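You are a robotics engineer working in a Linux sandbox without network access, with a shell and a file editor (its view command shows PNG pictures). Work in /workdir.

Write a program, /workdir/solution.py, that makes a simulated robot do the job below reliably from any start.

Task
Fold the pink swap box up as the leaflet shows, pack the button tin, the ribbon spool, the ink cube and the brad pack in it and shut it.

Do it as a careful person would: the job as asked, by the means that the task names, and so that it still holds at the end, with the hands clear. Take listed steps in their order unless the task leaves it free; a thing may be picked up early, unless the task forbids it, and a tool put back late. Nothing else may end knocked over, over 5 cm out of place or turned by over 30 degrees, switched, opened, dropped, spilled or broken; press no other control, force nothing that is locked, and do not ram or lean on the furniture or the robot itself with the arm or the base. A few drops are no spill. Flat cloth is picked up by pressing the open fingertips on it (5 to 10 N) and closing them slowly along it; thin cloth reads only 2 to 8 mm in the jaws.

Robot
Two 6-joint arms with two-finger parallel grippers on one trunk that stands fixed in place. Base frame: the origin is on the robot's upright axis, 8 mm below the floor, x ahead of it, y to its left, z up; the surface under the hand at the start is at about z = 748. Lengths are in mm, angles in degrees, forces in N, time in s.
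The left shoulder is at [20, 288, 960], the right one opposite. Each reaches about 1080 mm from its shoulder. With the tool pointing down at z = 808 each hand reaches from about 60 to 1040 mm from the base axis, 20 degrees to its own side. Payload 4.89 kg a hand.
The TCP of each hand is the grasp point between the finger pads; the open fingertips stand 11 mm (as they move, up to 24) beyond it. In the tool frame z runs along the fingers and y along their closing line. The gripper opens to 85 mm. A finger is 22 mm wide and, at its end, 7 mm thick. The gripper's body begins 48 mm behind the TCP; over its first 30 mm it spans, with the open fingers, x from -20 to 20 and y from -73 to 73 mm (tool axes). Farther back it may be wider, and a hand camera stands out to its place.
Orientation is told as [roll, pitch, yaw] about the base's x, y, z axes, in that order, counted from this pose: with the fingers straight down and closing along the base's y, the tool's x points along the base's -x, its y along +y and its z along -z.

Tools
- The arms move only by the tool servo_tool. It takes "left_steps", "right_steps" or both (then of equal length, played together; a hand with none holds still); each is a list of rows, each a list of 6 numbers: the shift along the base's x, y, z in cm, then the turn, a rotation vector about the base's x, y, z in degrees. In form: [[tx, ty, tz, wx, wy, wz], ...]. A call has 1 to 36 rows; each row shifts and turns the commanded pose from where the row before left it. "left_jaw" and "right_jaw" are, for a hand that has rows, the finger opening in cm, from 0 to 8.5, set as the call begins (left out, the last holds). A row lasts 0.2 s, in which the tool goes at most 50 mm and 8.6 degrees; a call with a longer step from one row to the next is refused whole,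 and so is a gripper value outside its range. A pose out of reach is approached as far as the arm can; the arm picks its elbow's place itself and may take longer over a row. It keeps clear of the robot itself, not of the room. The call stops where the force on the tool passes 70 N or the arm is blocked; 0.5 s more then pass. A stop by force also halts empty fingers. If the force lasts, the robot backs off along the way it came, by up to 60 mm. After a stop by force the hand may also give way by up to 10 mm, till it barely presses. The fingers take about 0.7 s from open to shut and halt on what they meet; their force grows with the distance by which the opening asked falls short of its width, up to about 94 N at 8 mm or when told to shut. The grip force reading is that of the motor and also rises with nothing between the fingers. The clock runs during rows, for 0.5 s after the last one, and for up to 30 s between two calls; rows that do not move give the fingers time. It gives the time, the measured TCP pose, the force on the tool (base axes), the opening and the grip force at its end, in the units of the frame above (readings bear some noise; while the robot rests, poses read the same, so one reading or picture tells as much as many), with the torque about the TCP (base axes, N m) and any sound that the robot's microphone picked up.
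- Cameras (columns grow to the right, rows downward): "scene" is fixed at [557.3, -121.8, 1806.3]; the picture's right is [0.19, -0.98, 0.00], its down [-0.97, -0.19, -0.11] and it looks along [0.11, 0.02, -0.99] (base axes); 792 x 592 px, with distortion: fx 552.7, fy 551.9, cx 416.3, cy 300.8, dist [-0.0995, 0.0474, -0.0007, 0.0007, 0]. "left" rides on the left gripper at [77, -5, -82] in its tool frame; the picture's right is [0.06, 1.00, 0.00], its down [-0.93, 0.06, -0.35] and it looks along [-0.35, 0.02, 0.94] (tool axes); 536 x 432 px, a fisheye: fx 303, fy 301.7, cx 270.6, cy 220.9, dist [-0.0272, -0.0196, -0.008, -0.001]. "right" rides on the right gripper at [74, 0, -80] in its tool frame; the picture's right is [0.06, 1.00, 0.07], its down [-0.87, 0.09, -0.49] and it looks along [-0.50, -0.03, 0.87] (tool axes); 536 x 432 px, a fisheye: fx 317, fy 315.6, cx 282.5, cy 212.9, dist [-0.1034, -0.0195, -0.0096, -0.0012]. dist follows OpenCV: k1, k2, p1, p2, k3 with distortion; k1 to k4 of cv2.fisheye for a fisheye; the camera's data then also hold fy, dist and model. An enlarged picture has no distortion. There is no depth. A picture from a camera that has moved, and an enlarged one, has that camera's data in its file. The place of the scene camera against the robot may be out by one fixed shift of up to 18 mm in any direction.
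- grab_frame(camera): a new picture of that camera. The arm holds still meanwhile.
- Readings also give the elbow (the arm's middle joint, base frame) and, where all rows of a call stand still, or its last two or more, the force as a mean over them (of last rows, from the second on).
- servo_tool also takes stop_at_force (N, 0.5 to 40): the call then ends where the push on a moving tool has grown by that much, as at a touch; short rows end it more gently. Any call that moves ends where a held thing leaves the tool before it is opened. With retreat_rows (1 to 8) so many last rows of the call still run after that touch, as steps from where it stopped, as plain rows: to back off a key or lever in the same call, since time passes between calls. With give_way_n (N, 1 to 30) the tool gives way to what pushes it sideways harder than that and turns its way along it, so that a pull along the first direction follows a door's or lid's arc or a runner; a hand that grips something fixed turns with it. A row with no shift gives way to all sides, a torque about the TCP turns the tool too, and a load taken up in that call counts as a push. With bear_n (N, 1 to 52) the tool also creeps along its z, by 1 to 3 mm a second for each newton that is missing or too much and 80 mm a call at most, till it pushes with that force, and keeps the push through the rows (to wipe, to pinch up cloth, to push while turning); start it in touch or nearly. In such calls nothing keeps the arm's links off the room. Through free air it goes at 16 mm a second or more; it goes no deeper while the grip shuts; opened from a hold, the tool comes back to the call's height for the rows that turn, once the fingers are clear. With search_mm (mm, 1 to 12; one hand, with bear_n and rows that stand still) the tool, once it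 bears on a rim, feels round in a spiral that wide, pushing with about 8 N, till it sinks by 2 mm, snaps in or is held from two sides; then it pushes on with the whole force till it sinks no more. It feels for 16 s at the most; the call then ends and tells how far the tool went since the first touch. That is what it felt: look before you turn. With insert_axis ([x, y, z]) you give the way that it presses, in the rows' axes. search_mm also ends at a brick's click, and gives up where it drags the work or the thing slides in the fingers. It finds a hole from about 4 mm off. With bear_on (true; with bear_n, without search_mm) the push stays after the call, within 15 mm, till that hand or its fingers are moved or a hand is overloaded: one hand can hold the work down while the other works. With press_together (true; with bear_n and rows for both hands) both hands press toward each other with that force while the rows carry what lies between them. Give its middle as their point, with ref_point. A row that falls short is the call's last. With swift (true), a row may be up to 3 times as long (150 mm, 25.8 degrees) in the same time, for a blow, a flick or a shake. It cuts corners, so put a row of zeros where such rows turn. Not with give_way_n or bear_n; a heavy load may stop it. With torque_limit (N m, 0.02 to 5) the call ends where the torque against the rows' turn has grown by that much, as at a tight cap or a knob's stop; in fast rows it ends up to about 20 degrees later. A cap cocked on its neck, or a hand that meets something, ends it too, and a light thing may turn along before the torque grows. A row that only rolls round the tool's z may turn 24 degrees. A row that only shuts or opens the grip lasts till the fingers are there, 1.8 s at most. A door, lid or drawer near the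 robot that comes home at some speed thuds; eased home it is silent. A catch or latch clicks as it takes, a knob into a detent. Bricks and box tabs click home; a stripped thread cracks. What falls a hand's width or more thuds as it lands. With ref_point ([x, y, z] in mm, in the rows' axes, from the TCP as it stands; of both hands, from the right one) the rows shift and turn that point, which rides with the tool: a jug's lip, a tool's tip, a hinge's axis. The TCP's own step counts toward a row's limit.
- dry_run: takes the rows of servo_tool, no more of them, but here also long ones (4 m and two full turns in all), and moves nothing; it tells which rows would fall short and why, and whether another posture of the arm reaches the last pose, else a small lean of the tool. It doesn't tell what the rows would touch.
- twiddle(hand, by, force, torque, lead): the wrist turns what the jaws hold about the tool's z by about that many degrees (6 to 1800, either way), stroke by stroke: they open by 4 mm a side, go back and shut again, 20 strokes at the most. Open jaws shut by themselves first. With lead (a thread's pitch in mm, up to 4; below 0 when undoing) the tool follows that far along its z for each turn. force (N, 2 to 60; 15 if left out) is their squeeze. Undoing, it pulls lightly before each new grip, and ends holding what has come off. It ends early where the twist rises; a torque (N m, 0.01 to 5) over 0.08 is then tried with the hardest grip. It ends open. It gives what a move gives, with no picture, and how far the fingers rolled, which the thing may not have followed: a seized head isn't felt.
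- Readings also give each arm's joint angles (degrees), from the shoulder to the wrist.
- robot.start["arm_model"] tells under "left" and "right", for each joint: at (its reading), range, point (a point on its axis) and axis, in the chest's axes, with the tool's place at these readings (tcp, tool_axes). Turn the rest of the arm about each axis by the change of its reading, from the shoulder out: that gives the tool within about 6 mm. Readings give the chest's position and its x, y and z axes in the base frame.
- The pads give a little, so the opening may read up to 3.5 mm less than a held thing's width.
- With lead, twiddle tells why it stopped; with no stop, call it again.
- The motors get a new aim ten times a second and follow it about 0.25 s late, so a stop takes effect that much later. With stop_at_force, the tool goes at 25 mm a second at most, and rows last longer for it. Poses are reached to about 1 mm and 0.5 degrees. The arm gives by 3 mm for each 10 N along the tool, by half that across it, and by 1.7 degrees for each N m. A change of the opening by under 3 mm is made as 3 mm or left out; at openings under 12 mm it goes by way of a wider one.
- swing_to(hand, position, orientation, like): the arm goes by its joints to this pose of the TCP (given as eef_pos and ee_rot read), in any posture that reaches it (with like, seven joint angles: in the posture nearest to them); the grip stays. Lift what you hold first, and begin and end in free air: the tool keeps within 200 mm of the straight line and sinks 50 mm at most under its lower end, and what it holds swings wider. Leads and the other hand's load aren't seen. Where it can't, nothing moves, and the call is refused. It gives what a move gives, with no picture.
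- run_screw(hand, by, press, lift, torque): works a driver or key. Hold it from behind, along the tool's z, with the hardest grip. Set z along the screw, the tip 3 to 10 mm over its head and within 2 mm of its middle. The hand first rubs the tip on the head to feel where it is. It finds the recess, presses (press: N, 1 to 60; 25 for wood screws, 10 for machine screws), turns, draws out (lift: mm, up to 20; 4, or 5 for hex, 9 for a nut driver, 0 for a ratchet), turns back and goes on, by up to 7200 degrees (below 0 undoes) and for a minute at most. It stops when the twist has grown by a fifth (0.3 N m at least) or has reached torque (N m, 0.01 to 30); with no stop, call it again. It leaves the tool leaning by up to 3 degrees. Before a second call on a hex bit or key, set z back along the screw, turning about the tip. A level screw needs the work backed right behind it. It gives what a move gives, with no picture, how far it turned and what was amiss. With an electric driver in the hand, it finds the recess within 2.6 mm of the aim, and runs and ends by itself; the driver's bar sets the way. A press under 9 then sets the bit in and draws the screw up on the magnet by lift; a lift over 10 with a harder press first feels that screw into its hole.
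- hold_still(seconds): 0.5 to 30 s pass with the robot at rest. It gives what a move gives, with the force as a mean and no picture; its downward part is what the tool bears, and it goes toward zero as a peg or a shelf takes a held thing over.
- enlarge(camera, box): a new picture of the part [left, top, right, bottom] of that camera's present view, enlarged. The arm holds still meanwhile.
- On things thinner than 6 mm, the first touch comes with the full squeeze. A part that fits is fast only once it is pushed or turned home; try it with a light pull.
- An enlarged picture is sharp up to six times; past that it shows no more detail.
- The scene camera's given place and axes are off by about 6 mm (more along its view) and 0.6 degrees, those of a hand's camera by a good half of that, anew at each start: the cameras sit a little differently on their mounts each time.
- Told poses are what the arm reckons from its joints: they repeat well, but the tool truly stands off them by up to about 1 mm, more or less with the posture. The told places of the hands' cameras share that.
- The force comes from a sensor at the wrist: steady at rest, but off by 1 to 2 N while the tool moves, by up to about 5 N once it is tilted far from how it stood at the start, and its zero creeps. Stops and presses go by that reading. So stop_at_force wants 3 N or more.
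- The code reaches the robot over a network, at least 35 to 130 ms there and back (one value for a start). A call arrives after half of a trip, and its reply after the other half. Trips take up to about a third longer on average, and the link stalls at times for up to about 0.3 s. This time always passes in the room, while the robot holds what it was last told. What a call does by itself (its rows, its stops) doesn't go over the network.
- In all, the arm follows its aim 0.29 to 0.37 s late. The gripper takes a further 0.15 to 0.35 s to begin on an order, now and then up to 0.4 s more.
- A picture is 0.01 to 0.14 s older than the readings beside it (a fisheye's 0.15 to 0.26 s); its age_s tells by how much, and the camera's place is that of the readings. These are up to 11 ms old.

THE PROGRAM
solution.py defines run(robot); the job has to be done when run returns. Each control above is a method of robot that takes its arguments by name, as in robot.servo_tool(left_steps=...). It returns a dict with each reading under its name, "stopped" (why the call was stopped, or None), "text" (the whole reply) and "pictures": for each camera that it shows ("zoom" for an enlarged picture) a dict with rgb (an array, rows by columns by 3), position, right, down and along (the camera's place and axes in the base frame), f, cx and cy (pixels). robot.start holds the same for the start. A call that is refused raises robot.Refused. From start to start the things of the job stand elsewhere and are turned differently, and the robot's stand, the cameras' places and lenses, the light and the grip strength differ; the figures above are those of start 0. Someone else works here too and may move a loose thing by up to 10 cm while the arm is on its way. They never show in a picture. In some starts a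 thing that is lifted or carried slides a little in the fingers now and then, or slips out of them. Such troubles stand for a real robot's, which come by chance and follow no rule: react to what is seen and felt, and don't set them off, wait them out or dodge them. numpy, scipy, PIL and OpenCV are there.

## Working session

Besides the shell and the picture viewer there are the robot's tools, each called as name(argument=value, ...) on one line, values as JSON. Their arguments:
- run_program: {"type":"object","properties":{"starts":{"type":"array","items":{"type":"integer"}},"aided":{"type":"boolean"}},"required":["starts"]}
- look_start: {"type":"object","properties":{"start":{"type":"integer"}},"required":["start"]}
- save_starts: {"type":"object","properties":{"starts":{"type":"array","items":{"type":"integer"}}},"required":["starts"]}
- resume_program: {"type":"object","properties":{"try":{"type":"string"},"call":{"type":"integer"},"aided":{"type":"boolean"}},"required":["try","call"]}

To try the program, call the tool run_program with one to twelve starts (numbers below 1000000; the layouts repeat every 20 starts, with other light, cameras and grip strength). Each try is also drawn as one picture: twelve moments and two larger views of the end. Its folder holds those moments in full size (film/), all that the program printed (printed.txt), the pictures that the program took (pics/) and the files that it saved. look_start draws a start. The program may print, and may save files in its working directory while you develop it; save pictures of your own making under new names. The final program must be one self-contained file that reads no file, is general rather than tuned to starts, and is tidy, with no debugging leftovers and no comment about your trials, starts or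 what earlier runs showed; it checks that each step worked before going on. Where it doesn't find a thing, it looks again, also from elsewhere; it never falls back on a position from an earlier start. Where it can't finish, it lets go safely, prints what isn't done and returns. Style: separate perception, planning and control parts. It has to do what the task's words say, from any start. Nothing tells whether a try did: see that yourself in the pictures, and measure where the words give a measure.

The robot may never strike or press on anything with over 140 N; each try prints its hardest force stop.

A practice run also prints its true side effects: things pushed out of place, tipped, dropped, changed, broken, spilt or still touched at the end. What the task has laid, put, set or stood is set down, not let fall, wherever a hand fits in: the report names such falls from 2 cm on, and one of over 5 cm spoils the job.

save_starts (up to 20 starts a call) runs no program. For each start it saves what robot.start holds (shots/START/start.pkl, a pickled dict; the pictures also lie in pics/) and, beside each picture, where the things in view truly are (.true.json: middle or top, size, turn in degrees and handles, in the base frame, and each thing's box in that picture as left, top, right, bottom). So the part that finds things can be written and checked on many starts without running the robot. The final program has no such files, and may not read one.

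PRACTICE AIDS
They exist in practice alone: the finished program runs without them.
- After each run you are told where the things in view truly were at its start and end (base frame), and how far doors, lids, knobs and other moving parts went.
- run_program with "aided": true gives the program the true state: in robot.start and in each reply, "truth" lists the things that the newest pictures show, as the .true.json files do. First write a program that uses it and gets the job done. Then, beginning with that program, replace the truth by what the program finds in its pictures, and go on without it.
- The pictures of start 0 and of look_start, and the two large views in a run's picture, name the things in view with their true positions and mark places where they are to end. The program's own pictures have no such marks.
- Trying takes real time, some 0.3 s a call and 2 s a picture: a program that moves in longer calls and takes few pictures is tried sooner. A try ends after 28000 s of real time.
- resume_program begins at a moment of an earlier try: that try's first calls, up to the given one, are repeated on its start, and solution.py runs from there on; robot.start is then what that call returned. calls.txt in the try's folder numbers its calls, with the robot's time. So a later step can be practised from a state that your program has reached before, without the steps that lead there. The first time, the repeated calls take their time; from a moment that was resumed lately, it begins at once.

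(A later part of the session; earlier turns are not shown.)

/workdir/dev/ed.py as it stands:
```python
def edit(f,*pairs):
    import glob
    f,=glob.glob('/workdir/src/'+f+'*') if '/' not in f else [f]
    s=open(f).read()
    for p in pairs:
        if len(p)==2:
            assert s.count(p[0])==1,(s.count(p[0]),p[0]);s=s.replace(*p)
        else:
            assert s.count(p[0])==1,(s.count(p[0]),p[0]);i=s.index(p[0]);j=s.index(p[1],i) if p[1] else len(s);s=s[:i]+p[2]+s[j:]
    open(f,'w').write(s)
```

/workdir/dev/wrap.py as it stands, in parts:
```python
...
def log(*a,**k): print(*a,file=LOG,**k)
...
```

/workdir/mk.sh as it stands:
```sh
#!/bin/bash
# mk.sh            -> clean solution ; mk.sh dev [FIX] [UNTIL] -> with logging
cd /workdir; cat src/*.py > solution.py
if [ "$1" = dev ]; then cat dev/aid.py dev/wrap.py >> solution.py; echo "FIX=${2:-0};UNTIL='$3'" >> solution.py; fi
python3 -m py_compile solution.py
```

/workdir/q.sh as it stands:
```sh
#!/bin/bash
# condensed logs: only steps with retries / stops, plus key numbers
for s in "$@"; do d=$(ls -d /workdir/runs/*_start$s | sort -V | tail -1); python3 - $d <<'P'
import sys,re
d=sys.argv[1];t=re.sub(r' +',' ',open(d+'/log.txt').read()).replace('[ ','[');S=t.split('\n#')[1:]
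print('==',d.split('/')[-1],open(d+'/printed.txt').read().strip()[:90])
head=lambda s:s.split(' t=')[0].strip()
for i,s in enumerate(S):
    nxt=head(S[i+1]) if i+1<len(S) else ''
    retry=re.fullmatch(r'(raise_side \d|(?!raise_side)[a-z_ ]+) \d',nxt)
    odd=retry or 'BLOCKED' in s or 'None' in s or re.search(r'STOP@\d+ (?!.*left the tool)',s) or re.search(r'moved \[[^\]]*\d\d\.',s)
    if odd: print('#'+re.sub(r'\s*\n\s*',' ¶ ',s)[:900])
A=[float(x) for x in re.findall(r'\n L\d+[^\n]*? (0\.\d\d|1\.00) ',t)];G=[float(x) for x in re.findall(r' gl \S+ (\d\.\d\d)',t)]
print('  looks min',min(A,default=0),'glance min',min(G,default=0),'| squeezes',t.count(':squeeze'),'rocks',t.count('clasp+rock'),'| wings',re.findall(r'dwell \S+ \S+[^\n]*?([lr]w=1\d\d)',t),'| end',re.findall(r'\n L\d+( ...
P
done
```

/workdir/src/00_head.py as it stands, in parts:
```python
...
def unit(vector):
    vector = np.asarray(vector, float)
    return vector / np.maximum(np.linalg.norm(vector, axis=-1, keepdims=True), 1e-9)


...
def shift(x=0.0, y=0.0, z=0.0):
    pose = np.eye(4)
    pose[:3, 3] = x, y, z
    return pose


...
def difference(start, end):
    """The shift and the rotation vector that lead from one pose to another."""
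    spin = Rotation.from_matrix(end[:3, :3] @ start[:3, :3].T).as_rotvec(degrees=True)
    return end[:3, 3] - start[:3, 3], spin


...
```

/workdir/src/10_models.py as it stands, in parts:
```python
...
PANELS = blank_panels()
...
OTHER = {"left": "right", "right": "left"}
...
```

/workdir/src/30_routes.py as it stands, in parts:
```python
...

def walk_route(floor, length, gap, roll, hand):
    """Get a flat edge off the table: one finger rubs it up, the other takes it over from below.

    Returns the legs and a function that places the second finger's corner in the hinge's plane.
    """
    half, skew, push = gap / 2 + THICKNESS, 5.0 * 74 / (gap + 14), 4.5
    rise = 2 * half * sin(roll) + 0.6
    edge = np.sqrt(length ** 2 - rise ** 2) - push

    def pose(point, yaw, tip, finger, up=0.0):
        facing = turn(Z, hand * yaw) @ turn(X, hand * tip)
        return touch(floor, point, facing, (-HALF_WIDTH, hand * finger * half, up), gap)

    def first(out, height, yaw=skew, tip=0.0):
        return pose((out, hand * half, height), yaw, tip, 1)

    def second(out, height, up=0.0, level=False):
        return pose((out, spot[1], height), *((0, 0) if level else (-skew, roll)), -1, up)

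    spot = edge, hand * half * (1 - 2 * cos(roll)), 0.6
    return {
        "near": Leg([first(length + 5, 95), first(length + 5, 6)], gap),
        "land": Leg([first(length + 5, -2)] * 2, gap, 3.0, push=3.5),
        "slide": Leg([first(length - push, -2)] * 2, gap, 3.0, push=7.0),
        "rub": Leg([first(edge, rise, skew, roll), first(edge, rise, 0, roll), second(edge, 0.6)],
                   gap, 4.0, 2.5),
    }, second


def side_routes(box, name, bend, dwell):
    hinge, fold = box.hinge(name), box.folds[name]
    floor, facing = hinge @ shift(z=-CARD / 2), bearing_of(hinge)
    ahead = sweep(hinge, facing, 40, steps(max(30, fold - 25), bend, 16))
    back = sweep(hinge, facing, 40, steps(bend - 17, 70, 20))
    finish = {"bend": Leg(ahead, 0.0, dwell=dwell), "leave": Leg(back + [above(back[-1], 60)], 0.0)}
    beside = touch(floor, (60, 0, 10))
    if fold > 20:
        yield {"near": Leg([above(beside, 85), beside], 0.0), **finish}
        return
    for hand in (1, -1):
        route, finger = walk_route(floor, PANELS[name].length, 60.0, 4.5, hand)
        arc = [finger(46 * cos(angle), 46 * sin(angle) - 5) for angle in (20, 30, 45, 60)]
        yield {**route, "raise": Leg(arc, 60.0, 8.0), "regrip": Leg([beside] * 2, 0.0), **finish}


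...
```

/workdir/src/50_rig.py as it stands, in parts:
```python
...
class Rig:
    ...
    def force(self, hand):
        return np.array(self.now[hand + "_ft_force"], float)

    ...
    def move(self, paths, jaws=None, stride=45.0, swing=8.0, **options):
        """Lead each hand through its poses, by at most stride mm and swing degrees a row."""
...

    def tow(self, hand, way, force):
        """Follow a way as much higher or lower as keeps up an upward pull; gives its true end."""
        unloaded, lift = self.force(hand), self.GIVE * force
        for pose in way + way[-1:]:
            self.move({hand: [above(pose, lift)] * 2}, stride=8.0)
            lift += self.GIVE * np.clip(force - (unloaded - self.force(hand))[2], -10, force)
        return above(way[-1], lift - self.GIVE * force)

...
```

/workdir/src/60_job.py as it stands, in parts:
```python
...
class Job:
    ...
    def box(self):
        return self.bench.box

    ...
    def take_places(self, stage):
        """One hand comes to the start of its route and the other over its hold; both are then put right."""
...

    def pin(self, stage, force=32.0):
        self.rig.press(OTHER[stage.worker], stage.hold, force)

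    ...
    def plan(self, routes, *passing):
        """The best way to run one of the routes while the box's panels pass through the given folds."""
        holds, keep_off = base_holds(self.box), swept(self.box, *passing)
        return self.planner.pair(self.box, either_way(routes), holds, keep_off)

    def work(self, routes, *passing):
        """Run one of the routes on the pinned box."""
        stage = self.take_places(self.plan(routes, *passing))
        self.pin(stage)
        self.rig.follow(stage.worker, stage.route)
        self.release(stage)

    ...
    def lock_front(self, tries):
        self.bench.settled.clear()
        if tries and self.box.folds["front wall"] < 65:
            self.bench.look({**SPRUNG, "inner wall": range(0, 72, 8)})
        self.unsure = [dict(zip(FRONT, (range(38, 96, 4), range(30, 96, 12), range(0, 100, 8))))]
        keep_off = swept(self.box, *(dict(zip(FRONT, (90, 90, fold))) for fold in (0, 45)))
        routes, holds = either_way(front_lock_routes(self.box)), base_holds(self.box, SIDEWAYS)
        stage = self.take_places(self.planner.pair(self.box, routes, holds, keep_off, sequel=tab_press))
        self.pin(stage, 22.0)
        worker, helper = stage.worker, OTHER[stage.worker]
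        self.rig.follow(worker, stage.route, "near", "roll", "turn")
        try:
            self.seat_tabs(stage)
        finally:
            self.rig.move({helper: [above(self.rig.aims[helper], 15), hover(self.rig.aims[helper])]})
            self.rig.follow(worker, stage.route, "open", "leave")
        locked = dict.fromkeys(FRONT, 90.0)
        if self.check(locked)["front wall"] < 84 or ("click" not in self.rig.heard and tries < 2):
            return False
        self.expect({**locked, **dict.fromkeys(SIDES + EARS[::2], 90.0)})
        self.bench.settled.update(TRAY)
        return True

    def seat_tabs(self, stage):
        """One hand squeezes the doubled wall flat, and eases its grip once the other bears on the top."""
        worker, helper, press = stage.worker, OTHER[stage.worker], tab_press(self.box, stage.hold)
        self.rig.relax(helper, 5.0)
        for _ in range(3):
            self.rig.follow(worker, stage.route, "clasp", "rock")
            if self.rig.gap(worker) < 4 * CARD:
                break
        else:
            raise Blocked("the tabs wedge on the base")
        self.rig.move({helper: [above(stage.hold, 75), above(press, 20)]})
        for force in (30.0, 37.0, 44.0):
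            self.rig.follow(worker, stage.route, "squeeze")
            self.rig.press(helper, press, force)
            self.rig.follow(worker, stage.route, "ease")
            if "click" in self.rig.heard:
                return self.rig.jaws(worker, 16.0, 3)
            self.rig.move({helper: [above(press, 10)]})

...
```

```bash
cd /workdir && sed 's/  */ /g' runs/086_start81/log.txt | cut -c1-200 | head -12; ./q.sh 80 83 84 85 86 87 88 89
```

```text
 c1 l[-161.5 -0.8 95.3] aim[ 0.6 -0.2 -0.2] rot[ 0.2 -0.2 -0.2] F[-1. -0.6 0.9] g60.2 r[ 75.1 -70. 110.8] aim[0.1 1. 0.7] rot[ 0.3 0. -0.2] F[-0.6 0.2 2.2] g0.0 0.0 [570. 82.2 735. 7.1] gl 1.1 0.92
 c4 r[ 42.5 -35.5 7.7] aim[ -2.4 1.5 -12.1] rot[-0.2 -0.2 -0.2] F[-4.5 -5.8 27.8] g0.0 0.0 [570. 82.2 735. 7.1] press r 28N
 c5 l[-161.1 -1.6 6.4] aim[ 0. 0.6 -0.4] rot[0.1 0.3 0.4] F[-0. -0.2 -0.3] g60.2 0.0 [570. 82.2 735. 7.1]
 c6 l[-161.1 -1.5 0.3] aim[ 0.1 0.4 -2.3] rot[-0. 0.2 0.4] F[-0.8 -0.5 5.9] g60.2 0.0 [570. 82.2 735. 7.1]
 c7 l[-161. -1.3 0.3] aim[-0.1 0.2 -0.7] rot[-0.1 0.3 0.3] F[-1.4 -0.7 3.7] g60.2 0.0 [570. 82.6 735. 7.1] feel -1.6mm 4.0N
 c8 l[-153.8 -1.6 0.3] aim[ 2.2 0.5 -0.7] rot[-0.1 0.5 -0. ] F[-6.6 0.3 3.1] g60.2 -0.0 [570. 82.8 735. 7.1]
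 c9 l[-153.4 -1.7 0.3] aim[ 2.7 0.6 -0.7] rot[-0.1 0.7 -0.2] F[-9.2 -0.3 3.6] g60.2 -0.0 [570.2 82.8 735. 7.1] feel 1.1mm 7.8N
 c10 l[-152. 1.2 3.7] aim[ 1.9 -0.2 1.5] rot[0.1 0.6 0.6] F[-5.5 2. -1.5] g60.2 6.6 [571.2 83. 735. 6.8]
 c11 l[-130. 1. 39.7] aim[ 2.2 0.1 -0.3] rot[0.4 0.5 0.6] F[-6.6 2.6 3.3] g60.2 57.4 [571.4 83.8 735. 6.7]
 c12 l[-150.1 -0.9 11.8] aim[-0.4 1. -0.2] rot[0.2 0.2 0.1] F[-0.2 -0.2 -0.3] g0.0 25.7 [571.4 83.8 735. 6.7]
 c13 l[-64.5 -0.7 21.1] aim[ 1.6 0.8 -7.5] rot[0.2 0.2 0.1] F[-9. 2.2 15.1] g0.0 152.6 [571.6 83.8 735. 6.7] dwell 10N 26N ls=159 lfe=-72 lbe=-72
== 079_start80 The box is folded, packed and shut.
# raise_side 0 t=25 c21 gl 0.8 0.92 press r 29N feel -2.0mm 2.7N feel 0.0mm 7.3N dwell 1N 28N l: [1 0 0] ¶ L6 0.96 ls=2 ¶ 
  looks min 0.82 glance min 0.78 | squeezes 1 rocks 1 | wings ['lw=166', 'rw=167'] | end  0.82 bw=86 l=92 f=66(-19)
== 079_start83 The box is folded, packed and shut.
# get_ready t=0 c0 press l 31N I1 bra None I2 ink [2.6 -1.5 -2. ] I3 rib [-1.4 -2.5] I4 but [0.6 -8.5] I5 bra [2.1 -6.6 -0.8] ¶ L6 0.95 ¶ room [0. -30.] room [0. -30.]
# pack ink cube t=574 c311 I29 ink [3.5 -2. 0.4] lower False 0.4mm g36.0/0N g33.1/0N g29.9/0N g27.3/0N g24.1/0N BLOCKED the fingers closed on nothing ¶ L30 0.85 ¶ 
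  looks min 0.79 glance min 0.71 | squeezes 1 rocks 1 | wings ['lw=167', 'rw=162'] | end  0.86 bw=87 l=93 f=64(-21)
== 079_start84 The box is folded, packed and shut.
  looks min 0.87 glance min 0.83 | squeezes 1 rocks 1 | wings ['lw=166', 'rw=165'] | end  0.87 bw=86 l=93 f=65(-20)
== 079_start85 The box is folded, packed and shut.
# raise_side 0 t=26 c21 gl 0.4 0.81 press r 32N feel 0.0mm 4.5N feel 0.0mm 6.3N dwell 1N 32N l: [0 -1 0] ¶ L6 0.97 ¶ 
  looks min 0.81 glance min 0.81 | squeezes 1 rocks 1 | wings ['lw=165', 'rw=165'] | end  0.81 bw=86 l=93 f=63(-22)
== 079_start86 The box is folded, packed and shut.
# pack brad pack t=620 c331 I30 bra [-0.6 0.9 -0.6] lower False -0.0mm g35.3/0N g32.3/0N g29.0/0N g26.4/0N g23.1/0N BLOCKED the fingers closed on nothing ¶ L31 0.82 iw=90(+4) ¶ 
  looks min 0.77 glance min 0.69 | squeezes 1 rocks 1 | wings ['lw=168', 'rw=163'] | end  0.82 iw=90(+4) bw=86 l=94 f=64(-21)
== 079_start87 The box is folded, packed and shut.
  looks min 0.77 glance min 0.65 | squeezes 1 rocks 1 | wings ['lw=169', 'rw=162'] | end  0.87 bw=86 l=94 f=62(-24)
== 079_start88 The box is folded, packed and shut.
  looks min 0.79 glance min 0.77 | squeezes 1 rocks 1 | wings ['lw=166', 'rw=167'] | end  0.83 bw=86 l=94 f=63(-22)
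== 079_start89 The box is folded, packed and shut.
  looks min 0.88 glance min 0.7 | squeezes 1 rocks 1 | wings ['lw=168', 'rw=164'] | end  0.88 bw=87 l=93 f=66(-20)
```

```bash
cd /workdir && cat > dev/misses.py <<'E'
import re,glob,sys,collections
C=collections.Counter()
for d in sorted(sum((glob.glob('runs/%s*/log.txt'%p) for p in sys.argv[1:]),[])):
    S=re.sub(r' +',' ',open(d).read()).split('\n#')[1:];head=lambda s:s.split(' t=')[0].strip()
    for i,s in enumerate(S):
        nxt=head(S[i+1]) if i+1<len(S) else '';n=head(s).split()[0]
        retry=bool(re.fullmatch(r'(raise_side \d|(?!raise_side)[a-z_ ]+) \d',nxt));C[n,retry]+=1
        if retry and n!='pack': print(d[5:17],re.sub(r'\s*\n\s*',' ¶ ',s)[:200])
print({n:(C[n,True],C[n,False]) for n,_ in C})
E
python3 dev/misses.py 06[5-9] 07
```

```text
071_start43/  raise_side 0 t=27 c19 room [ 0. -30.] gl 1.5 0.92 press r 27N feel 0.0mm 3.7N feel -2.0mm 6.0N dwell 1N 28N l: [0 0 0] ¶ L15 0.96 ¶ 
071_start53/  raise_front t=263 c138 room [ 45. -30.] gl 1.4 0.83 l: [0 0 0] ¶ L15 0.93 ls=90 ¶ gl 0.4 0.90 press l 28N feel 0.0mm 4.3N feel 0.0mm 6.8N dwell 26N 2N iw=12 wt=92 fw=70 r: [ 0 0 -1] ¶ L16 moved [ 5. 
074_start48/  raise_front t=279 c152 gl 0.4 0.78 press r 35N feel 0.0mm -0.2N feel -2.0mm 8.5N dwell 0N 33N wt=10 l: [ 0 0 -1] ¶ L15 0.94 wt=6(-4) iw=2 ¶ 
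074_start48/  lock_front t=353 c195 gl 0.8 0.86 press r 21N l:near+roll+turn [-2 -1 8] t0 fw=79 wt=81 iw=11 l:clasp+rock [-1 -5 13] t0 fw=65 wt=96 iw=10 l:clasp+rock [-1 -5 16] t0 fw=64 wt=97 iw=10 l:clasp+rock [-
074_start48/  raise_back t=438 c243 room [-45. 0.] gl 0.8 0.80 l: [-1 0 0] ¶ L19 0.97 wt=90 iw=90 rs=90 lfe=90 ¶ gl 0.5 0.76 press l 31N feel 0.0mm 2.2N feel -1.3mm 6.1N dwell 31N 1N r: [ 0 0 -1] ¶ L20 0.89 l=8 ¶ 
074_start48/  raise_back 1 t=483 c273 gl 1.0 0.76 press l 33N dwell 33N 1N r: [ 0 -1 -1] ¶ L21 0.90 ¶ 
074_start48/  raise_back 2 t=510 c287 gl 1.5 0.79 press l 31N dwell 32N 0N r: [0 0 0] ¶ L22 0.90 ¶ 
074_start48/  raise_back 3 t=536 c301 gl 1.8 0.79 press l 33N dwell 33N 1N r: [0 0 0] ¶ L23 0.90 ¶ 
074_start65/  raise_side 0 t=28 c23 gl 0.4 0.97 press r 32N feel 0.0mm 4.1N feel -0.9mm 6.2N dwell 1N 30N l: [0 0 0] ¶ L12 0.96 ¶ 
075_start48/  shape_lid t=508 c44 spin r lw 38 45 spin r rw 37 -90 spin r f 19 60 spin r lw 36 105 spin r rw 35 150 spin r f 19 60 gl 0.7 0.84 press l 31N r: [3 0 0] tow -5.7mm -6N dwell 31N 6N f=-3 l=13 bw=80 ¶ L
075_start48/  shape_lid 1 t=588 c78 spin l lw 37 60 [ 0. 15.] spin l rw 38 0 [ 0. 15.] spin l f 35 30 [ 0. 15.] gl 1.2 0.81 press r 28N l: [0 0 1] tow -0.8mm -6N dwell 6N 28N f=-3 l=13 bw=80 ¶ L6 0.82 bw=55 l=34 ¶
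079_start80/  raise_side 0 t=25 c21 gl 0.8 0.92 press r 29N feel -2.0mm 2.7N feel 0.0mm 7.3N dwell 1N 28N l: [1 0 0] ¶ L6 0.96 ls=2 ¶ 
079_start81/  raise_side 0 t=28 c23 gl 1.0 0.93 press r 32N feel -1.2mm 3.2N feel 0.0mm 6.7N dwell 1N 31N l: [0 0 0] ¶ L11 0.95 ¶ 
079_start81/  raise_side 0 1 t=67 c42 gl 0.7 0.94 press r 30N feel -2.0mm 4.2N feel 0.0mm 7.8N dwell 1N 30N l: [0 0 0] ¶ L12 0.95 ¶ 
079_start81/  raise_side 0 2 t=102 c61 gl 0.7 0.92 press r 30N feel 0.1mm 4.5N feel -1.4mm 6.7N dwell 2N 30N l: [ 1 -1 0] ¶ L13 0.95 ¶ 
079_start81/  raise_side 0 3 t=139 c82 gl 0.7 0.92 press r 31N feel 0.0mm 2.6N feel -2.0mm 6.1N dwell 1N 30N l: [-1 -1 0] ¶ L14 0.95 ¶ 
079_start81/  raise_side 0 4 t=176 c101 gl 1.3 0.93 press r 31N feel -1.1mm 2.6N feel 0.0mm 7.2N dwell 1N 31N l: [ 0 -1 0] ¶ L15 0.95 ¶ 
079_start85/  raise_side 0 t=26 c21 gl 0.4 0.81 press r 32N feel 0.0mm 4.5N feel 0.0mm 6.3N dwell 1N 32N l: [ 0 -1 0] ¶ L6 0.97 ¶ 
{'shut': (0, 29), 'get_ready': (0, 31), 'raise_side': (9, 59), 'fold_ear': (0, 116), 'square_side': (0, 58), 'raise_front': (2, 29), 'lock_front': (1, 29), 'raise_back': (4, 30), 'shape_lid': (2, 32), 'pack': (16, 115)}
```

```bash
cd /workdir && python3 - <<'E'
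exec(open('dev/ed.py').read())
edit('30',('def walk_route(floor, length, gap, roll, hand):','def walk_route(floor, length, gap, roll, hand, force=7.0):'),
('gap, 3.0, push=7.0),','gap, 3.0, push=force),'),
('walk_route(floor, PANELS[name].length, 60.0, 4.5, hand)','walk_route(floor, PANELS[name].length, 60.0, 4.5, hand, 9.5)'))
edit('50',('''    def tow(self, hand, way, force):''','''    def brace(self, hand, force):
        """Shift the load of a hand that bears on something, till it feels this force."""
        for _ in range(2):
            missing = force - self.force(hand)
            if np.linalg.norm(missing) > 3.0:
                self.move({hand: [shift(*(-self.GIVE * missing)) @ self.aims[hand]] * 2})

    def tow(self, hand, way, force):'''))
edit('60',('''        """Run one of the routes on the pinned box."""
        stage = self.take_places(self.plan(routes, *passing))
        self.pin(stage)
''','''        """Run one of the routes on the pinned box, which is braced against any push on its edge."""
        stage = self.take_places(self.plan(routes, *passing))
        self.pin(stage)
        if "slide" in stage.route:
            push, _ = difference(stage.route["land"].poses[0], stage.route["slide"].poses[0])
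            self.rig.brace(OTHER[stage.worker], 36.0 * Z + 5.0 * unit(push))
'''),('def pin(self, stage, force=32.0):','def pin(self, stage, force=34.0):'),('self.pin(stage, 22.0)','self.pin(stage, 23.0)'),('for force in (30.0, 37.0, 44.0):','for force in (32.0, 39.0, 46.0):'))
E
./mk.sh dev; cat mock.sh; ./mock.sh 1 2>&1 | tail -5;  ./mk.sh dev
```

```text
#!/bin/bash
export OMP_NUM_THREADS=1 OPENBLAS_NUM_THREADS=1; cd /workdir
echo ${@:-$(seq 0 19)} | xargs -n1 -P2 python3 dev/mock2.py 2>&1 | grep -v "^ " | tail -40 | sort -sn
1 l37 l18 r39 l37 l37 l39 l36 l29 r36 r12 l37 l39 S15:39 S-135:35 S60:34 Fr39 Fr39 Fr39 Fr39 l36 | t=477 calls=222 pics=67 cpu=41
```

run_program(starts=[81,82,90,91,92,93,94,95,96,97,98,99], aided=true)

```text
start 81: the program ran to its end; ended at 545 s after 272 calls; force stops 0; side effects: the hand isn't clear of swap ink; picture: runs/087_start81/film.png
truly, at the start (base frame, mm): pink swap box middle [570.0, 82.0, 737.0], turned 7.0 degrees; button tin middle [551.0, -240.0, 751.0], turned -163.0 degrees; pink swap box inside top [570.0, 84.0, 738.0], turned 7.0 degrees; ribbon spool middle [431.0, -270.0, 751.0], turned -162.0 degrees; ink cube middle [487.0, -202.0, 751.0], turned -45.0 degrees; brad pack middle [519.0, -313.0, 751.0], turned 20.0 degrees; supplies board middle [508.0, -251.0, 738.0], turned 156.0 degrees; pink swap box right side middle [686.0, 97.0, 737.0], turned to 0.0 degrees (shut 90.0, open 0.0); pink swap box back wall middle [557.0, 188.0, 737.0], turned to -0.0 degrees (shut 90.0, open 0.0); pink swap box right back ear middle [673.0, 202.0, 737.0], turned to 0.0 degrees (shut 90.0, open 0.0); pink swap box front wall middle [583.0, -24.0, 737.0], turned to -0.0 degrees (shut 90.0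, open 0.0); pink swap box right front ear middle [699.0, -10.0, 737.0], turned to -0.0 degrees (shut 90.0, open 0.0); pink swap box left side middle [454.0, 68.0, 737.0], turned to 0.0 degrees (shut 90.0, open 0.0); pink swap box wall top middle [586.0, -52.0, 737.0], turned to -0.0 degrees (shut 90.0, open 0.0); pink swap box left back ear middle [441.0, 174.0, 737.0], turned to 0.0 degrees (shut 90.0, open 0.0); pink swap box lid middle [544.0, 289.0, 737.0], turned to 0.0 degrees (shut 90.0, open 0.0)
truly, at the end (base frame, mm): pink swap box middle [578.0, 94.0, 737.0], turned -53.0 degrees; button tin middle [551.0, -240.0, 751.0], turned -163.0 degrees; pink swap box inside top [579.0, 95.0, 738.0], turned -53.0 degrees; ribbon spool middle [431.0, -270.0, 751.0], turned -162.0 degrees; ink cube middle [487.0, -202.0, 751.0], turned -45.0 degrees; brad pack middle [519.0, -313.0, 751.0], turned 20.0 degrees; supplies board middle [508.0, -251.0, 738.0], turned 156.0 degrees; pink swap box right side middle [633.0, 21.0, 762.0], turned to 90.5 degrees (shut 90.0, open 0.0); pink swap box front wall middle [512.0, 45.0, 762.0], turned to 89.4 degrees (shut 90.0, open 0.0); pink swap box wall top middle [515.0, 47.0, 787.0], turned to 91.7 degrees (shut 90.0, open 0.0); pink swap box inner wall middle [518.0, 50.0, 762.0], turned to 87.4 degrees (shut 90.0, open 0.0); pink swap box left front ear middle [478.0, 97.0, 761.0], turned to 89.6 degrees (shut 90.0, open 0.0); pink swap box right back ear middle [679.0, 92.0, 762.0], turned to 87.2 degrees (shut 90.0, open 0.0); pink swap box left lid wing middle [667.0, 267.0, 828.0], turned to 98.2 degrees (shut 90.0, open 0.0); pink swap box left side middle [523.0, 167.0, 762.0], turned to 91.4 degrees (shut 90.0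, open 0.0); pink swap box back wall middle [660.0, 156.0, 750.0], turned to 32.4 degrees (shut 90.0, open 0.0)
truly, parts that move: pink swap box right side turns from 90 (shut) to 0 (open) degrees: 0 at the start, 0 to 158.4 on the way, 90.5 at the end; pink swap box back wall turns from 90 (shut) to 0 (open) degrees: -0 at the start, -0.4 to 86.4 on the way, 32.4 at the end; pink swap box right back ear turns from 90 (shut) to 0 (open) degrees: 0 at the start, -70.6 to 149.5 on the way, 87.2 at the end; pink swap box front wall turns from 90 (shut) to 0 (open) degrees: -0 at the start, -0 to 90.5 on the way, 89.4 at the end; pink swap box right front ear turns from 90 (shut) to 0 (open) degrees: -0 at the start, -70.6 to 148.5 on the way, 89.6 at the end; pink swap box left side turns from 90 (shut) to 0 (open) degrees: 0 at the start, 0 to 159.1 on the way, 91.4 at the end; pink swap box wall top turns from 90 (shut) to 0 (open) degrees: -0 at the start, -0 to 97.5 on the way, 91.7 at the end; pink swap box left back ear turns from 90 (shut) to 0 (open) degrees: 0 at the start, -72.9 to 153.8 on the way, 89.2 at the end
Traceback (most recent call last):
  File "solution.py", line 2420, in run
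    try: _run(Spy(robot))
         ~~~~^^^^^^^^^^^^
  File "solution.py", line 2306, in run
    job.attempt(steps_left[0][1])
    ~~~~~~~~~~~^^^^^^^^^^^^^^^^^^
  File "solution.py", line 2416, in attempt
    return _attempt(s,st)
  File "solution.py", line 1963, in attempt
    if step(tries):
       ~~~~^^^^^^^
  File "solution.py", line 2414, in st
    try: return step(k)
                ~~~~^^^
  File "solution.py", line 2229, in pack
    self.rig.grip(hand, SUPPLIES[name].width)
    ~~~~~~~~~~~~~^^^^^^^^^^^^^^^^^^^^^^^^^^^^
  File "solution.py", line 1719, in grip
    if self.holding(hand, 0.8):
       ~~~~~~~~~~~~^^^^^^^^^^^
  File "solution.py", line 2384, in g
    after(s,r,*a);return r
    ~~~~~^^^^^^^^
TypeError: <lambda>() takes 3 positional arguments but 4 were given

start 82: the program ran to its end; ended at 520 s after 275 calls; force stops 0; side effects: the hand isn't clear of swap tin; picture: runs/087_start82/film.png
truly, at the start (base frame, mm): pink swap box middle [619.0, 73.0, 750.0], turned -22.0 degrees; button tin middle [644.0, -370.0, 765.0], turned 70.0 degrees; pink swap box inside top [620.0, 75.0, 752.0], turned -22.0 degrees; ribbon spool middle [596.0, -256.0, 764.0], turned -110.0 degrees; ink cube middle [679.0, -313.0, 765.0], turned 156.0 degrees; brad pack middle [579.0, -330.0, 764.0], turned -95.0 degrees; pink swap box left side middle [511.0, 117.0, 750.0], turned to 0.0 degrees (shut 90.0, open 0.0); pink swap box left back ear middle [551.0, 215.0, 750.0], turned to 0.0 degrees (shut 90.0, open 0.0); supplies board middle [641.0, -311.0, 752.0], turned 66.0 degrees; pink swap box back wall middle [659.0, 172.0, 750.0], turned to -0.0 degrees (shut 90.0, open 0.0); pink swap box left front ear middle [470.0, 18.0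, 750.0], turned to -0.0 degrees (shut 90.0, open 0.0); pink swap box front wall middle [579.0, -26.0, 750.0], turned to -0.0 degrees (shut 90.0, open 0.0); pink swap box left lid wing middle [601.0, 309.0, 750.0], turned to 0.0 degrees (shut 90.0, open 0.0); pink swap box wall top middle [568.0, -52.0, 750.0], turned to -0.0 degrees (shut 90.0, open 0.0); pink swap box lid middle [698.0, 266.0, 750.0], turned to 0.0 degrees (shut 90.0, open 0.0); pink swap box right side middle [727.0, 29.0, 750.0], turned to 0.0 degrees (shut 90.0, open 0.0)
truly, at the end (base frame, mm): pink swap box middle [633.0, 74.0, 750.0], turned -39.0 degrees; button tin middle [644.0, -370.0, 765.0], turned 70.0 degrees; pink swap box inside top [634.0, 75.0, 752.0], turned -39.0 degrees; ribbon spool middle [596.0, -256.0, 764.0], turned -110.0 degrees; ink cube middle [679.0, -313.0, 765.0], turned 156.0 degrees; brad pack middle [579.0, -330.0, 764.0], turned -95.0 degrees; supplies board middle [641.0, -311.0, 752.0], turned 66.0 degrees; pink swap box front wall middle [581.0, 11.0, 775.0], turned to 89.4 degrees (shut 90.0, open 0.0); pink swap box wall top middle [583.0, 13.0, 800.0], turned to 88.6 degrees (shut 90.0, open 0.0); pink swap box right side middle [704.0, 16.0, 775.0], turned to 90.0 degrees (shut 90.0, open 0.0); pink swap box inner wall middle [585.0, 16.0, 776.0], turned to 90.6 degrees (shut 90.0, open 0.0); pink swap box left lid wing middle [690.0, 276.0, 813.0], turned to 98.9 degrees (shut 90.0, open 0.0); pink swap box left front ear middle [535.0, 53.0, 775.0], turned to 89.6 degrees (shut 90.0, open 0.0); pink swap box left side middle [562.0, 132.0, 775.0], turned to 90.0 degrees (shut 90.0, open 0.0)
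truly, parts that move: pink swap box left side turns from 90 (shut) to 0 (open) degrees: 0 at the start, 0 to 158.9 on the way, 90 at the end; pink swap box left back ear turns from 90 (shut) to 0 (open) degrees: 0 at the start, -72.2 to 154.1 on the way, 89.4 at the end; pink swap box back wall turns from 90 (shut) to 0 (open) degrees: -0 at the start, -0.1 to 88.3 on the way, 10.9 at the end; pink swap box left front ear turns from 90 (shut) to 0 (open) degrees: -0 at the start, -72.3 to 146.5 on the way, 89.6 at the end; pink swap box front wall turns from 90 (shut) to 0 (open) degrees: -0 at the start, -0 to 90.5 on the way, 89.4 at the end; pink swap box left lid wing turns from 90 (shut) to 0 (open) degrees: 0 at the start, 0 to 169.1 on the way, 98.9 at the end; pink swap box wall top turns from 90 (shut) to 0 (open) degrees: -0 at the start, -0 to 98.4 on the way, 88.6 at the end; pink swap box lid turns from 90 (shut) to 0 (open) degrees: 0 at the start, -0.1 to 58.4 on the way, 26.8 at the end
Traceback (most recent call last):
  File "solution.py", line 2420, in run
    try: _run(Spy(robot))
         ~~~~^^^^^^^^^^^^
  File "solution.py", line 2306, in run
    job.attempt(steps_left[0][1])
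    ~~~~~~~~~~~^^^^^^^^^^^^^^^^^^
  File "solution.py", line 2416, in attempt
    return _attempt(s,st)
  File "solution.py", line 1963, in attempt
    if step(tries):
       ~~~~^^^^^^^
  File "solution.py", line 2414, in st
    try: return step(k)
                ~~~~^^^
  File "solution.py", line 2229, in pack
    self.rig.grip(hand, SUPPLIES[name].width)
    ~~~~~~~~~~~~~^^^^^^^^^^^^^^^^^^^^^^^^^^^^
  File "solution.py", line 1719, in grip
    if self.holding(hand, 0.8):
       ~~~~~~~~~~~~^^^^^^^^^^^
  File "solution.py", line 2384, in g
    after(s,r,*a);return r
    ~~~~~^^^^^^^^
TypeError: <lambda>() takes 3 positional arguments but 4 were given

start 90: the program ran to its end; ended at 540 s after 279 calls; force stops 0; side effects: the hand isn't clear of swap tin; picture: runs/087_start90/film.png
truly, at the start (base frame, mm): pink swap box middle [596.0, -17.0, 732.0], turned -74.0 degrees; button tin middle [644.0, -278.0, 745.0], turned 26.0 degrees; pink swap box inside top [598.0, -17.0, 733.0], turned -74.0 degrees; ribbon spool middle [657.0, -419.0, 746.0], turned -134.0 degrees; ink cube middle [597.0, -359.0, 745.0], turned 159.0 degrees; brad pack middle [688.0, -353.0, 745.0], turned -136.0 degrees; supplies board middle [644.0, -362.0, 733.0], turned -135.0 degrees; pink swap box left side middle [564.0, 95.0, 732.0], turned to 0.0 degrees (shut 90.0, open 0.0); pink swap box left front ear middle [461.0, 65.0, 732.0], turned to -0.0 degrees (shut 90.0, open 0.0); pink swap box left back ear middle [666.0, 124.0, 732.0], turned to 0.0 degrees (shut 90.0, open 0.0); pink swap box front wall middle [493.0, -47.0, 732.0], turned to -0.0 degrees (shut 90.0, open 0.0); pink swap box back wall middle [699.0, 12.0, 732.0], turned to -0.0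 degrees (shut 90.0, open 0.0); pink swap box wall top middle [466.0, -54.0, 732.0], turned to -0.0 degrees (shut 90.0, open 0.0); pink swap box inner wall middle [439.0, -62.0, 732.0], turned to -0.0 degrees (shut 90.0, open 0.0); pink swap box left lid wing middle [770.0, 143.0, 732.0], turned to 0.0 degrees (shut 90.0, open 0.0); pink swap box right front ear middle [524.0, -159.0, 732.0], turned to -0.0 degrees (shut 90.0, open 0.0)
truly, at the end (base frame, mm): pink swap box middle [537.0, -18.0, 732.0], turned -120.0 degrees; button tin middle [644.0, -278.0, 745.0], turned 26.0 degrees; pink swap box inside top [539.0, -19.0, 733.0], turned -120.0 degrees; ribbon spool middle [657.0, -419.0, 746.0], turned -134.0 degrees; ink cube middle [597.0, -359.0, 745.0], turned 159.0 degrees; brad pack middle [688.0, -353.0, 745.0], turned -136.0 degrees; supplies board middle [644.0, -362.0, 733.0], turned -135.0 degrees; pink swap box right lid wing middle [647.0, -178.0, 816.0], turned to 94.6 degrees (shut 90.0, open 0.0); pink swap box right back ear middle [575.0, -112.0, 757.0], turned to 87.0 degrees (shut 90.0, open 0.0); pink swap box lid middle [698.0, -109.0, 800.0], turned to 24.6 degrees (shut 90.0, open 0.0); pink swap box lid flap middle [742.0, -134.0, 872.0], turned to 62.4 degrees (shut 90.0, open 0.0); pink swap box back wall middle [629.0, -70.0, 740.0], turned to 18.2 degrees (shut 90.0, open 0.0); pink swap box right side middle [492.0, -97.0, 757.0], turned to 90.4 degrees (shut 90.0, open 0.0); pink swap box left lid wing middle [730.0, -31.0, 816.0], turned to 100.2 degrees (shut 90.0, open 0.0); pink swap box left back ear middle [637.0, -2.0, 757.0], turned to 88.2 degrees (shut 90.0, open 0.0); pink swap box right front ear middle [438.0,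 -33.0, 757.0], turned to 89.6 degrees (shut 90.0, open 0.0)
truly, parts that move: pink swap box left side turns from 90 (shut) to 0 (open) degrees: 0 at the start, 0 to 159.7 on the way, 90.7 at the end; pink swap box left front ear turns from 90 (shut) to 0 (open) degrees: -0 at the start, -74.8 to 149 on the way, 89.6 at the end; pink swap box left back ear turns from 90 (shut) to 0 (open) degrees: 0 at the start, -74.8 to 151.3 on the way, 88.2 at the end; pink swap box front wall turns from 90 (shut) to 0 (open) degrees: -0 at the start, -0 to 90.5 on the way, 89.4 at the end; pink swap box back wall turns from 90 (shut) to 0 (open) degrees: -0 at the start, -0.1 to 81.6 on the way, 18.2 at the end; pink swap box wall top turns from 90 (shut) to 0 (open) degrees: -0 at the start, -0 to 98.7 on the way, 90.7 at the end; pink swap box inner wall turns from 90 (shut) to 0 (open) degrees: -0 at the start, -0 to 112.8 on the way, 88.5 at the end; pink swap box left lid wing turns from 90 (shut) to 0 (open) degrees: 0 at the start, 0 to 170.8 on the way, 100.2 at the end
Traceback (most recent call last):
  File "solution.py", line 2420, in run
    try: _run(Spy(robot))
         ~~~~^^^^^^^^^^^^
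  File "solution.py", line 2306, in run
    job.attempt(steps_left[0][1])
    ~~~~~~~~~~~^^^^^^^^^^^^^^^^^^
  File "solution.py", line 2416, in attempt
    return _attempt(s,st)
  File "solution.py", line 1963, in attempt
    if step(tries):
       ~~~~^^^^^^^
  File "solution.py", line 2414, in st
    try: return step(k)
                ~~~~^^^
  File "solution.py", line 2229, in pack
    self.rig.grip(hand, SUPPLIES[name].width)
    ~~~~~~~~~~~~~^^^^^^^^^^^^^^^^^^^^^^^^^^^^
  File "solution.py", line 1719, in grip
    if self.holding(hand, 0.8):
       ~~~~~~~~~~~~^^^^^^^^^^^
  File "solution.py", line 2384, in g
    after(s,r,*a);return r
    ~~~~~^^^^^^^^
TypeError: <lambda>() takes 3 positional arguments but 4 were given

start 91: the program ran to its end; ended at 586 s after 292 calls; force stops 0; side effects: the hand isn't clear of swap ink; picture: runs/087_start91/film.png
truly, at the start (base frame, mm): pink swap box middle [519.0, -1.0, 741.0], turned -144.0 degrees; button tin middle [454.0, -421.0, 756.0], turned 32.0 degrees; pink swap box inside top [520.0, -3.0, 743.0], turned -144.0 degrees; ribbon spool middle [414.0, -314.0, 757.0], turned -10.0 degrees; ink cube middle [474.0, -344.0, 756.0], turned 52.0 degrees; brad pack middle [390.0, -367.0, 755.0], turned -16.0 degrees; pink swap box left side middle [614.0, 67.0, 741.0], turned to 0.0 degrees (shut 90.0, open 0.0); supplies board middle [432.0, -366.0, 743.0], turned 52.0 degrees; pink swap box front wall middle [457.0, 86.0, 741.0], turned to -0.0 degrees (shut 90.0, open 0.0); pink swap box left front ear middle [551.0, 154.0, 741.0], turned to -0.0 degrees (shut 90.0, open 0.0); pink swap box back wall middle [581.0, -88.0, 741.0], turned to -0.0 degrees (shut 90.0, open 0.0);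 pink swap box left back ear middle [675.0, -20.0, 741.0], turned to 0.0 degrees (shut 90.0, open 0.0); pink swap box wall top middle [440.0, 109.0, 741.0], turned to -0.0 degrees (shut 90.0, open 0.0); pink swap box inner wall middle [424.0, 131.0, 741.0], turned to -0.0 degrees (shut 90.0, open 0.0); pink swap box right side middle [424.0, -69.0, 741.0], turned to 0.0 degrees (shut 90.0, open 0.0); pink swap box right front ear middle [361.0, 18.0, 741.0], turned to -0.0 degrees (shut 90.0, open 0.0)
truly, at the end (base frame, mm): pink swap box middle [526.0, -3.0, 741.0], turned -114.0 degrees; button tin middle [454.0, -421.0, 756.0], turned 32.0 degrees; pink swap box inside top [528.0, -3.0, 743.0], turned -114.0 degrees; ribbon spool middle [414.0, -314.0, 757.0], turned -10.0 degrees; ink cube middle [474.0, -344.0, 756.0], turned 52.0 degrees; brad pack middle [390.0, -367.0, 755.0], turned -16.0 degrees; supplies board middle [432.0, -366.0, 743.0], turned 52.0 degrees; pink swap box right side middle [489.0, -86.0, 766.0], turned to 91.4 degrees (shut 90.0, open 0.0); pink swap box right lid wing middle [656.0, -152.0, 826.0], turned to 97.0 degrees (shut 90.0, open 0.0); pink swap box right back ear middle [569.0, -91.0, 766.0], turned to 96.6 degrees (shut 90.0, open 0.0); pink swap box back wall middle [622.0, -45.0, 752.0], turned to 25.7 degrees (shut 90.0, open 0.0); pink swap box lid middle [698.0, -78.0, 809.0], turned to 11.2 degrees (shut 90.0, open 0.0); pink swap box inner wall middle [458.0, 27.0, 767.0], turned to 89.2 degrees (shut 90.0, open 0.0); pink swap box lid flap middle [750.0, -101.0, 875.0], turned to 64.9 degrees (shut 90.0, open 0.0); pink swap box wall top middle [454.0, 29.0, 791.0], turned to 90.0 degrees (shut 90.0, open 0.0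)
truly, parts that move: pink swap box left side turns from 90 (shut) to 0 (open) degrees: 0 at the start, 0 to 158.9 on the way, 90 at the end; pink swap box front wall turns from 90 (shut) to 0 (open) degrees: -0 at the start, -0 to 90.5 on the way, 89.4 at the end; pink swap box left front ear turns from 90 (shut) to 0 (open) degrees: -0 at the start, -72.1 to 147.8 on the way, 89.6 at the end; pink swap box back wall turns from 90 (shut) to 0 (open) degrees: -0 at the start, -0.1 to 85.4 on the way, 25.7 at the end; pink swap box left back ear turns from 90 (shut) to 0 (open) degrees: 0 at the start, -72.1 to 149.8 on the way, 87.3 at the end; pink swap box wall top turns from 90 (shut) to 0 (open) degrees: -0 at the start, -0 to 98.4 on the way, 90 at the end; pink swap box inner wall turns from 90 (shut) to 0 (open) degrees: -0 at the start, -0 to 106.6 on the way, 89.2 at the end; pink swap box right side turns from 90 (shut) to 0 (open) degrees: 0 at the start, 0 to 158.6 on the way, 91.4 at the end
Traceback (most recent call last):
  File "solution.py", line 2420, in run
    try: _run(Spy(robot))
         ~~~~^^^^^^^^^^^^
  File "solution.py", line 2306, in run
    job.attempt(steps_left[0][1])
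    ~~~~~~~~~~~^^^^^^^^^^^^^^^^^^
  File "solution.py", line 2416, in attempt
    return _attempt(s,st)
  File "solution.py", line 1963, in attempt
    if step(tries):
       ~~~~^^^^^^^
  File "solution.py", line 2414, in st
    try: return step(k)
                ~~~~^^^
  File "solution.py", line 2229, in pack
    self.rig.grip(hand, SUPPLIES[name].width)
    ~~~~~~~~~~~~~^^^^^^^^^^^^^^^^^^^^^^^^^^^^
  File "solution.py", line 1719, in grip
    if self.holding(hand, 0.8):
       ~~~~~~~~~~~~^^^^^^^^^^^
  File "solution.py", line 2384, in g
    after(s,r,*a);return r
    ~~~~~^^^^^^^^
TypeError: <lambda>() takes 3 positional arguments but 4 were given

start 92: the program ran to its end; ended at 564 s after 285 calls; force stops 0; side effects: the hand isn't clear of swap brads; picture: runs/087_start92/film.png
truly, at the start (base frame, mm): pink swap box middle [610.0, -37.0, 743.0], turned -87.0 degrees; button tin middle [682.0, -399.0, 756.0], turned -26.0 degrees; pink swap box inside top [612.0, -37.0, 744.0], turned -87.0 degrees; ribbon spool middle [803.0, -363.0, 757.0], turned 121.0 degrees; ink cube middle [704.0, -343.0, 757.0], turned -49.0 degrees; brad pack middle [735.0, -432.0, 756.0], turned -123.0 degrees; pink swap box left side middle [604.0, 80.0, 743.0], turned to 0.0 degrees (shut 90.0, open 0.0); pink swap box left front ear middle [496.0, 73.0, 743.0], turned to -0.0 degrees (shut 90.0, open 0.0); pink swap box front wall middle [504.0, -43.0, 743.0], turned to -0.0 degrees (shut 90.0, open 0.0); pink swap box wall top middle [475.0, -44.0, 743.0], turned to -0.0 degrees (shut 90.0, open 0.0); pink swap box inner wall middle [448.0, -46.0, 743.0], turned to -0.0 degrees (shut 90.0, open 0.0); pink swap box left back ear middle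 [710.0, 86.0, 743.0], turned to 0.0 degrees (shut 90.0, open 0.0); pink swap box back wall middle [717.0, -31.0, 743.0], turned to -0.0 degrees (shut 90.0, open 0.0); pink swap box right side middle [617.0, -153.0, 743.0], turned to 0.0 degrees (shut 90.0, open 0.0); pink swap box right front ear middle [510.0, -159.0, 743.0], turned to -0.0 degrees (shut 90.0, open 0.0); supplies board middle [744.0, -390.0, 744.0], turned 147.0 degrees
truly, at the end (base frame, mm): pink swap box middle [581.0, -137.0, 743.0], turned 80.0 degrees; button tin middle [682.0, -399.0, 756.0], turned -26.0 degrees; pink swap box inside top [580.0, -137.0, 744.0], turned 80.0 degrees; ribbon spool middle [803.0, -363.0, 757.0], turned 121.0 degrees; ink cube middle [704.0, -343.0, 757.0], turned -49.0 degrees; brad pack middle [735.0, -432.0, 756.0], turned -123.0 degrees; supplies board middle [744.0, -390.0, 744.0], turned 147.0 degrees; pink swap box left side middle [565.0, -227.0, 768.0], turned to 90.1 degrees (shut 90.0, open 0.0); pink swap box front wall middle [662.0, -152.0, 768.0], turned to 89.4 degrees (shut 90.0, open 0.0); pink swap box wall top middle [659.0, -151.0, 793.0], turned to 90.3 degrees (shut 90.0, open 0.0); pink swap box inner wall middle [655.0, -150.0, 768.0], turned to 88.9 degrees (shut 90.0, open 0.0); pink swap box left back ear middle [492.0, -185.0, 768.0], turned to 88.2 degrees (shut 90.0, open 0.0); pink swap box back wall middle [478.0, -118.0, 752.0], turned to 20.5 degrees (shut 90.0, open 0.0); pink swap box left lid wing middle [391.0, -189.0, 826.0], turned to 96.9 degrees (shut 90.0, open 0.0); pink swap box right side middle [598.0, -47.0, 768.0], turned to 90.0 degrees (shut 90.0, open 0.0); pink swap box right back ear middle [515.0, -61.0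, 768.0], turned to 88.0 degrees (shut 90.0, open 0.0)
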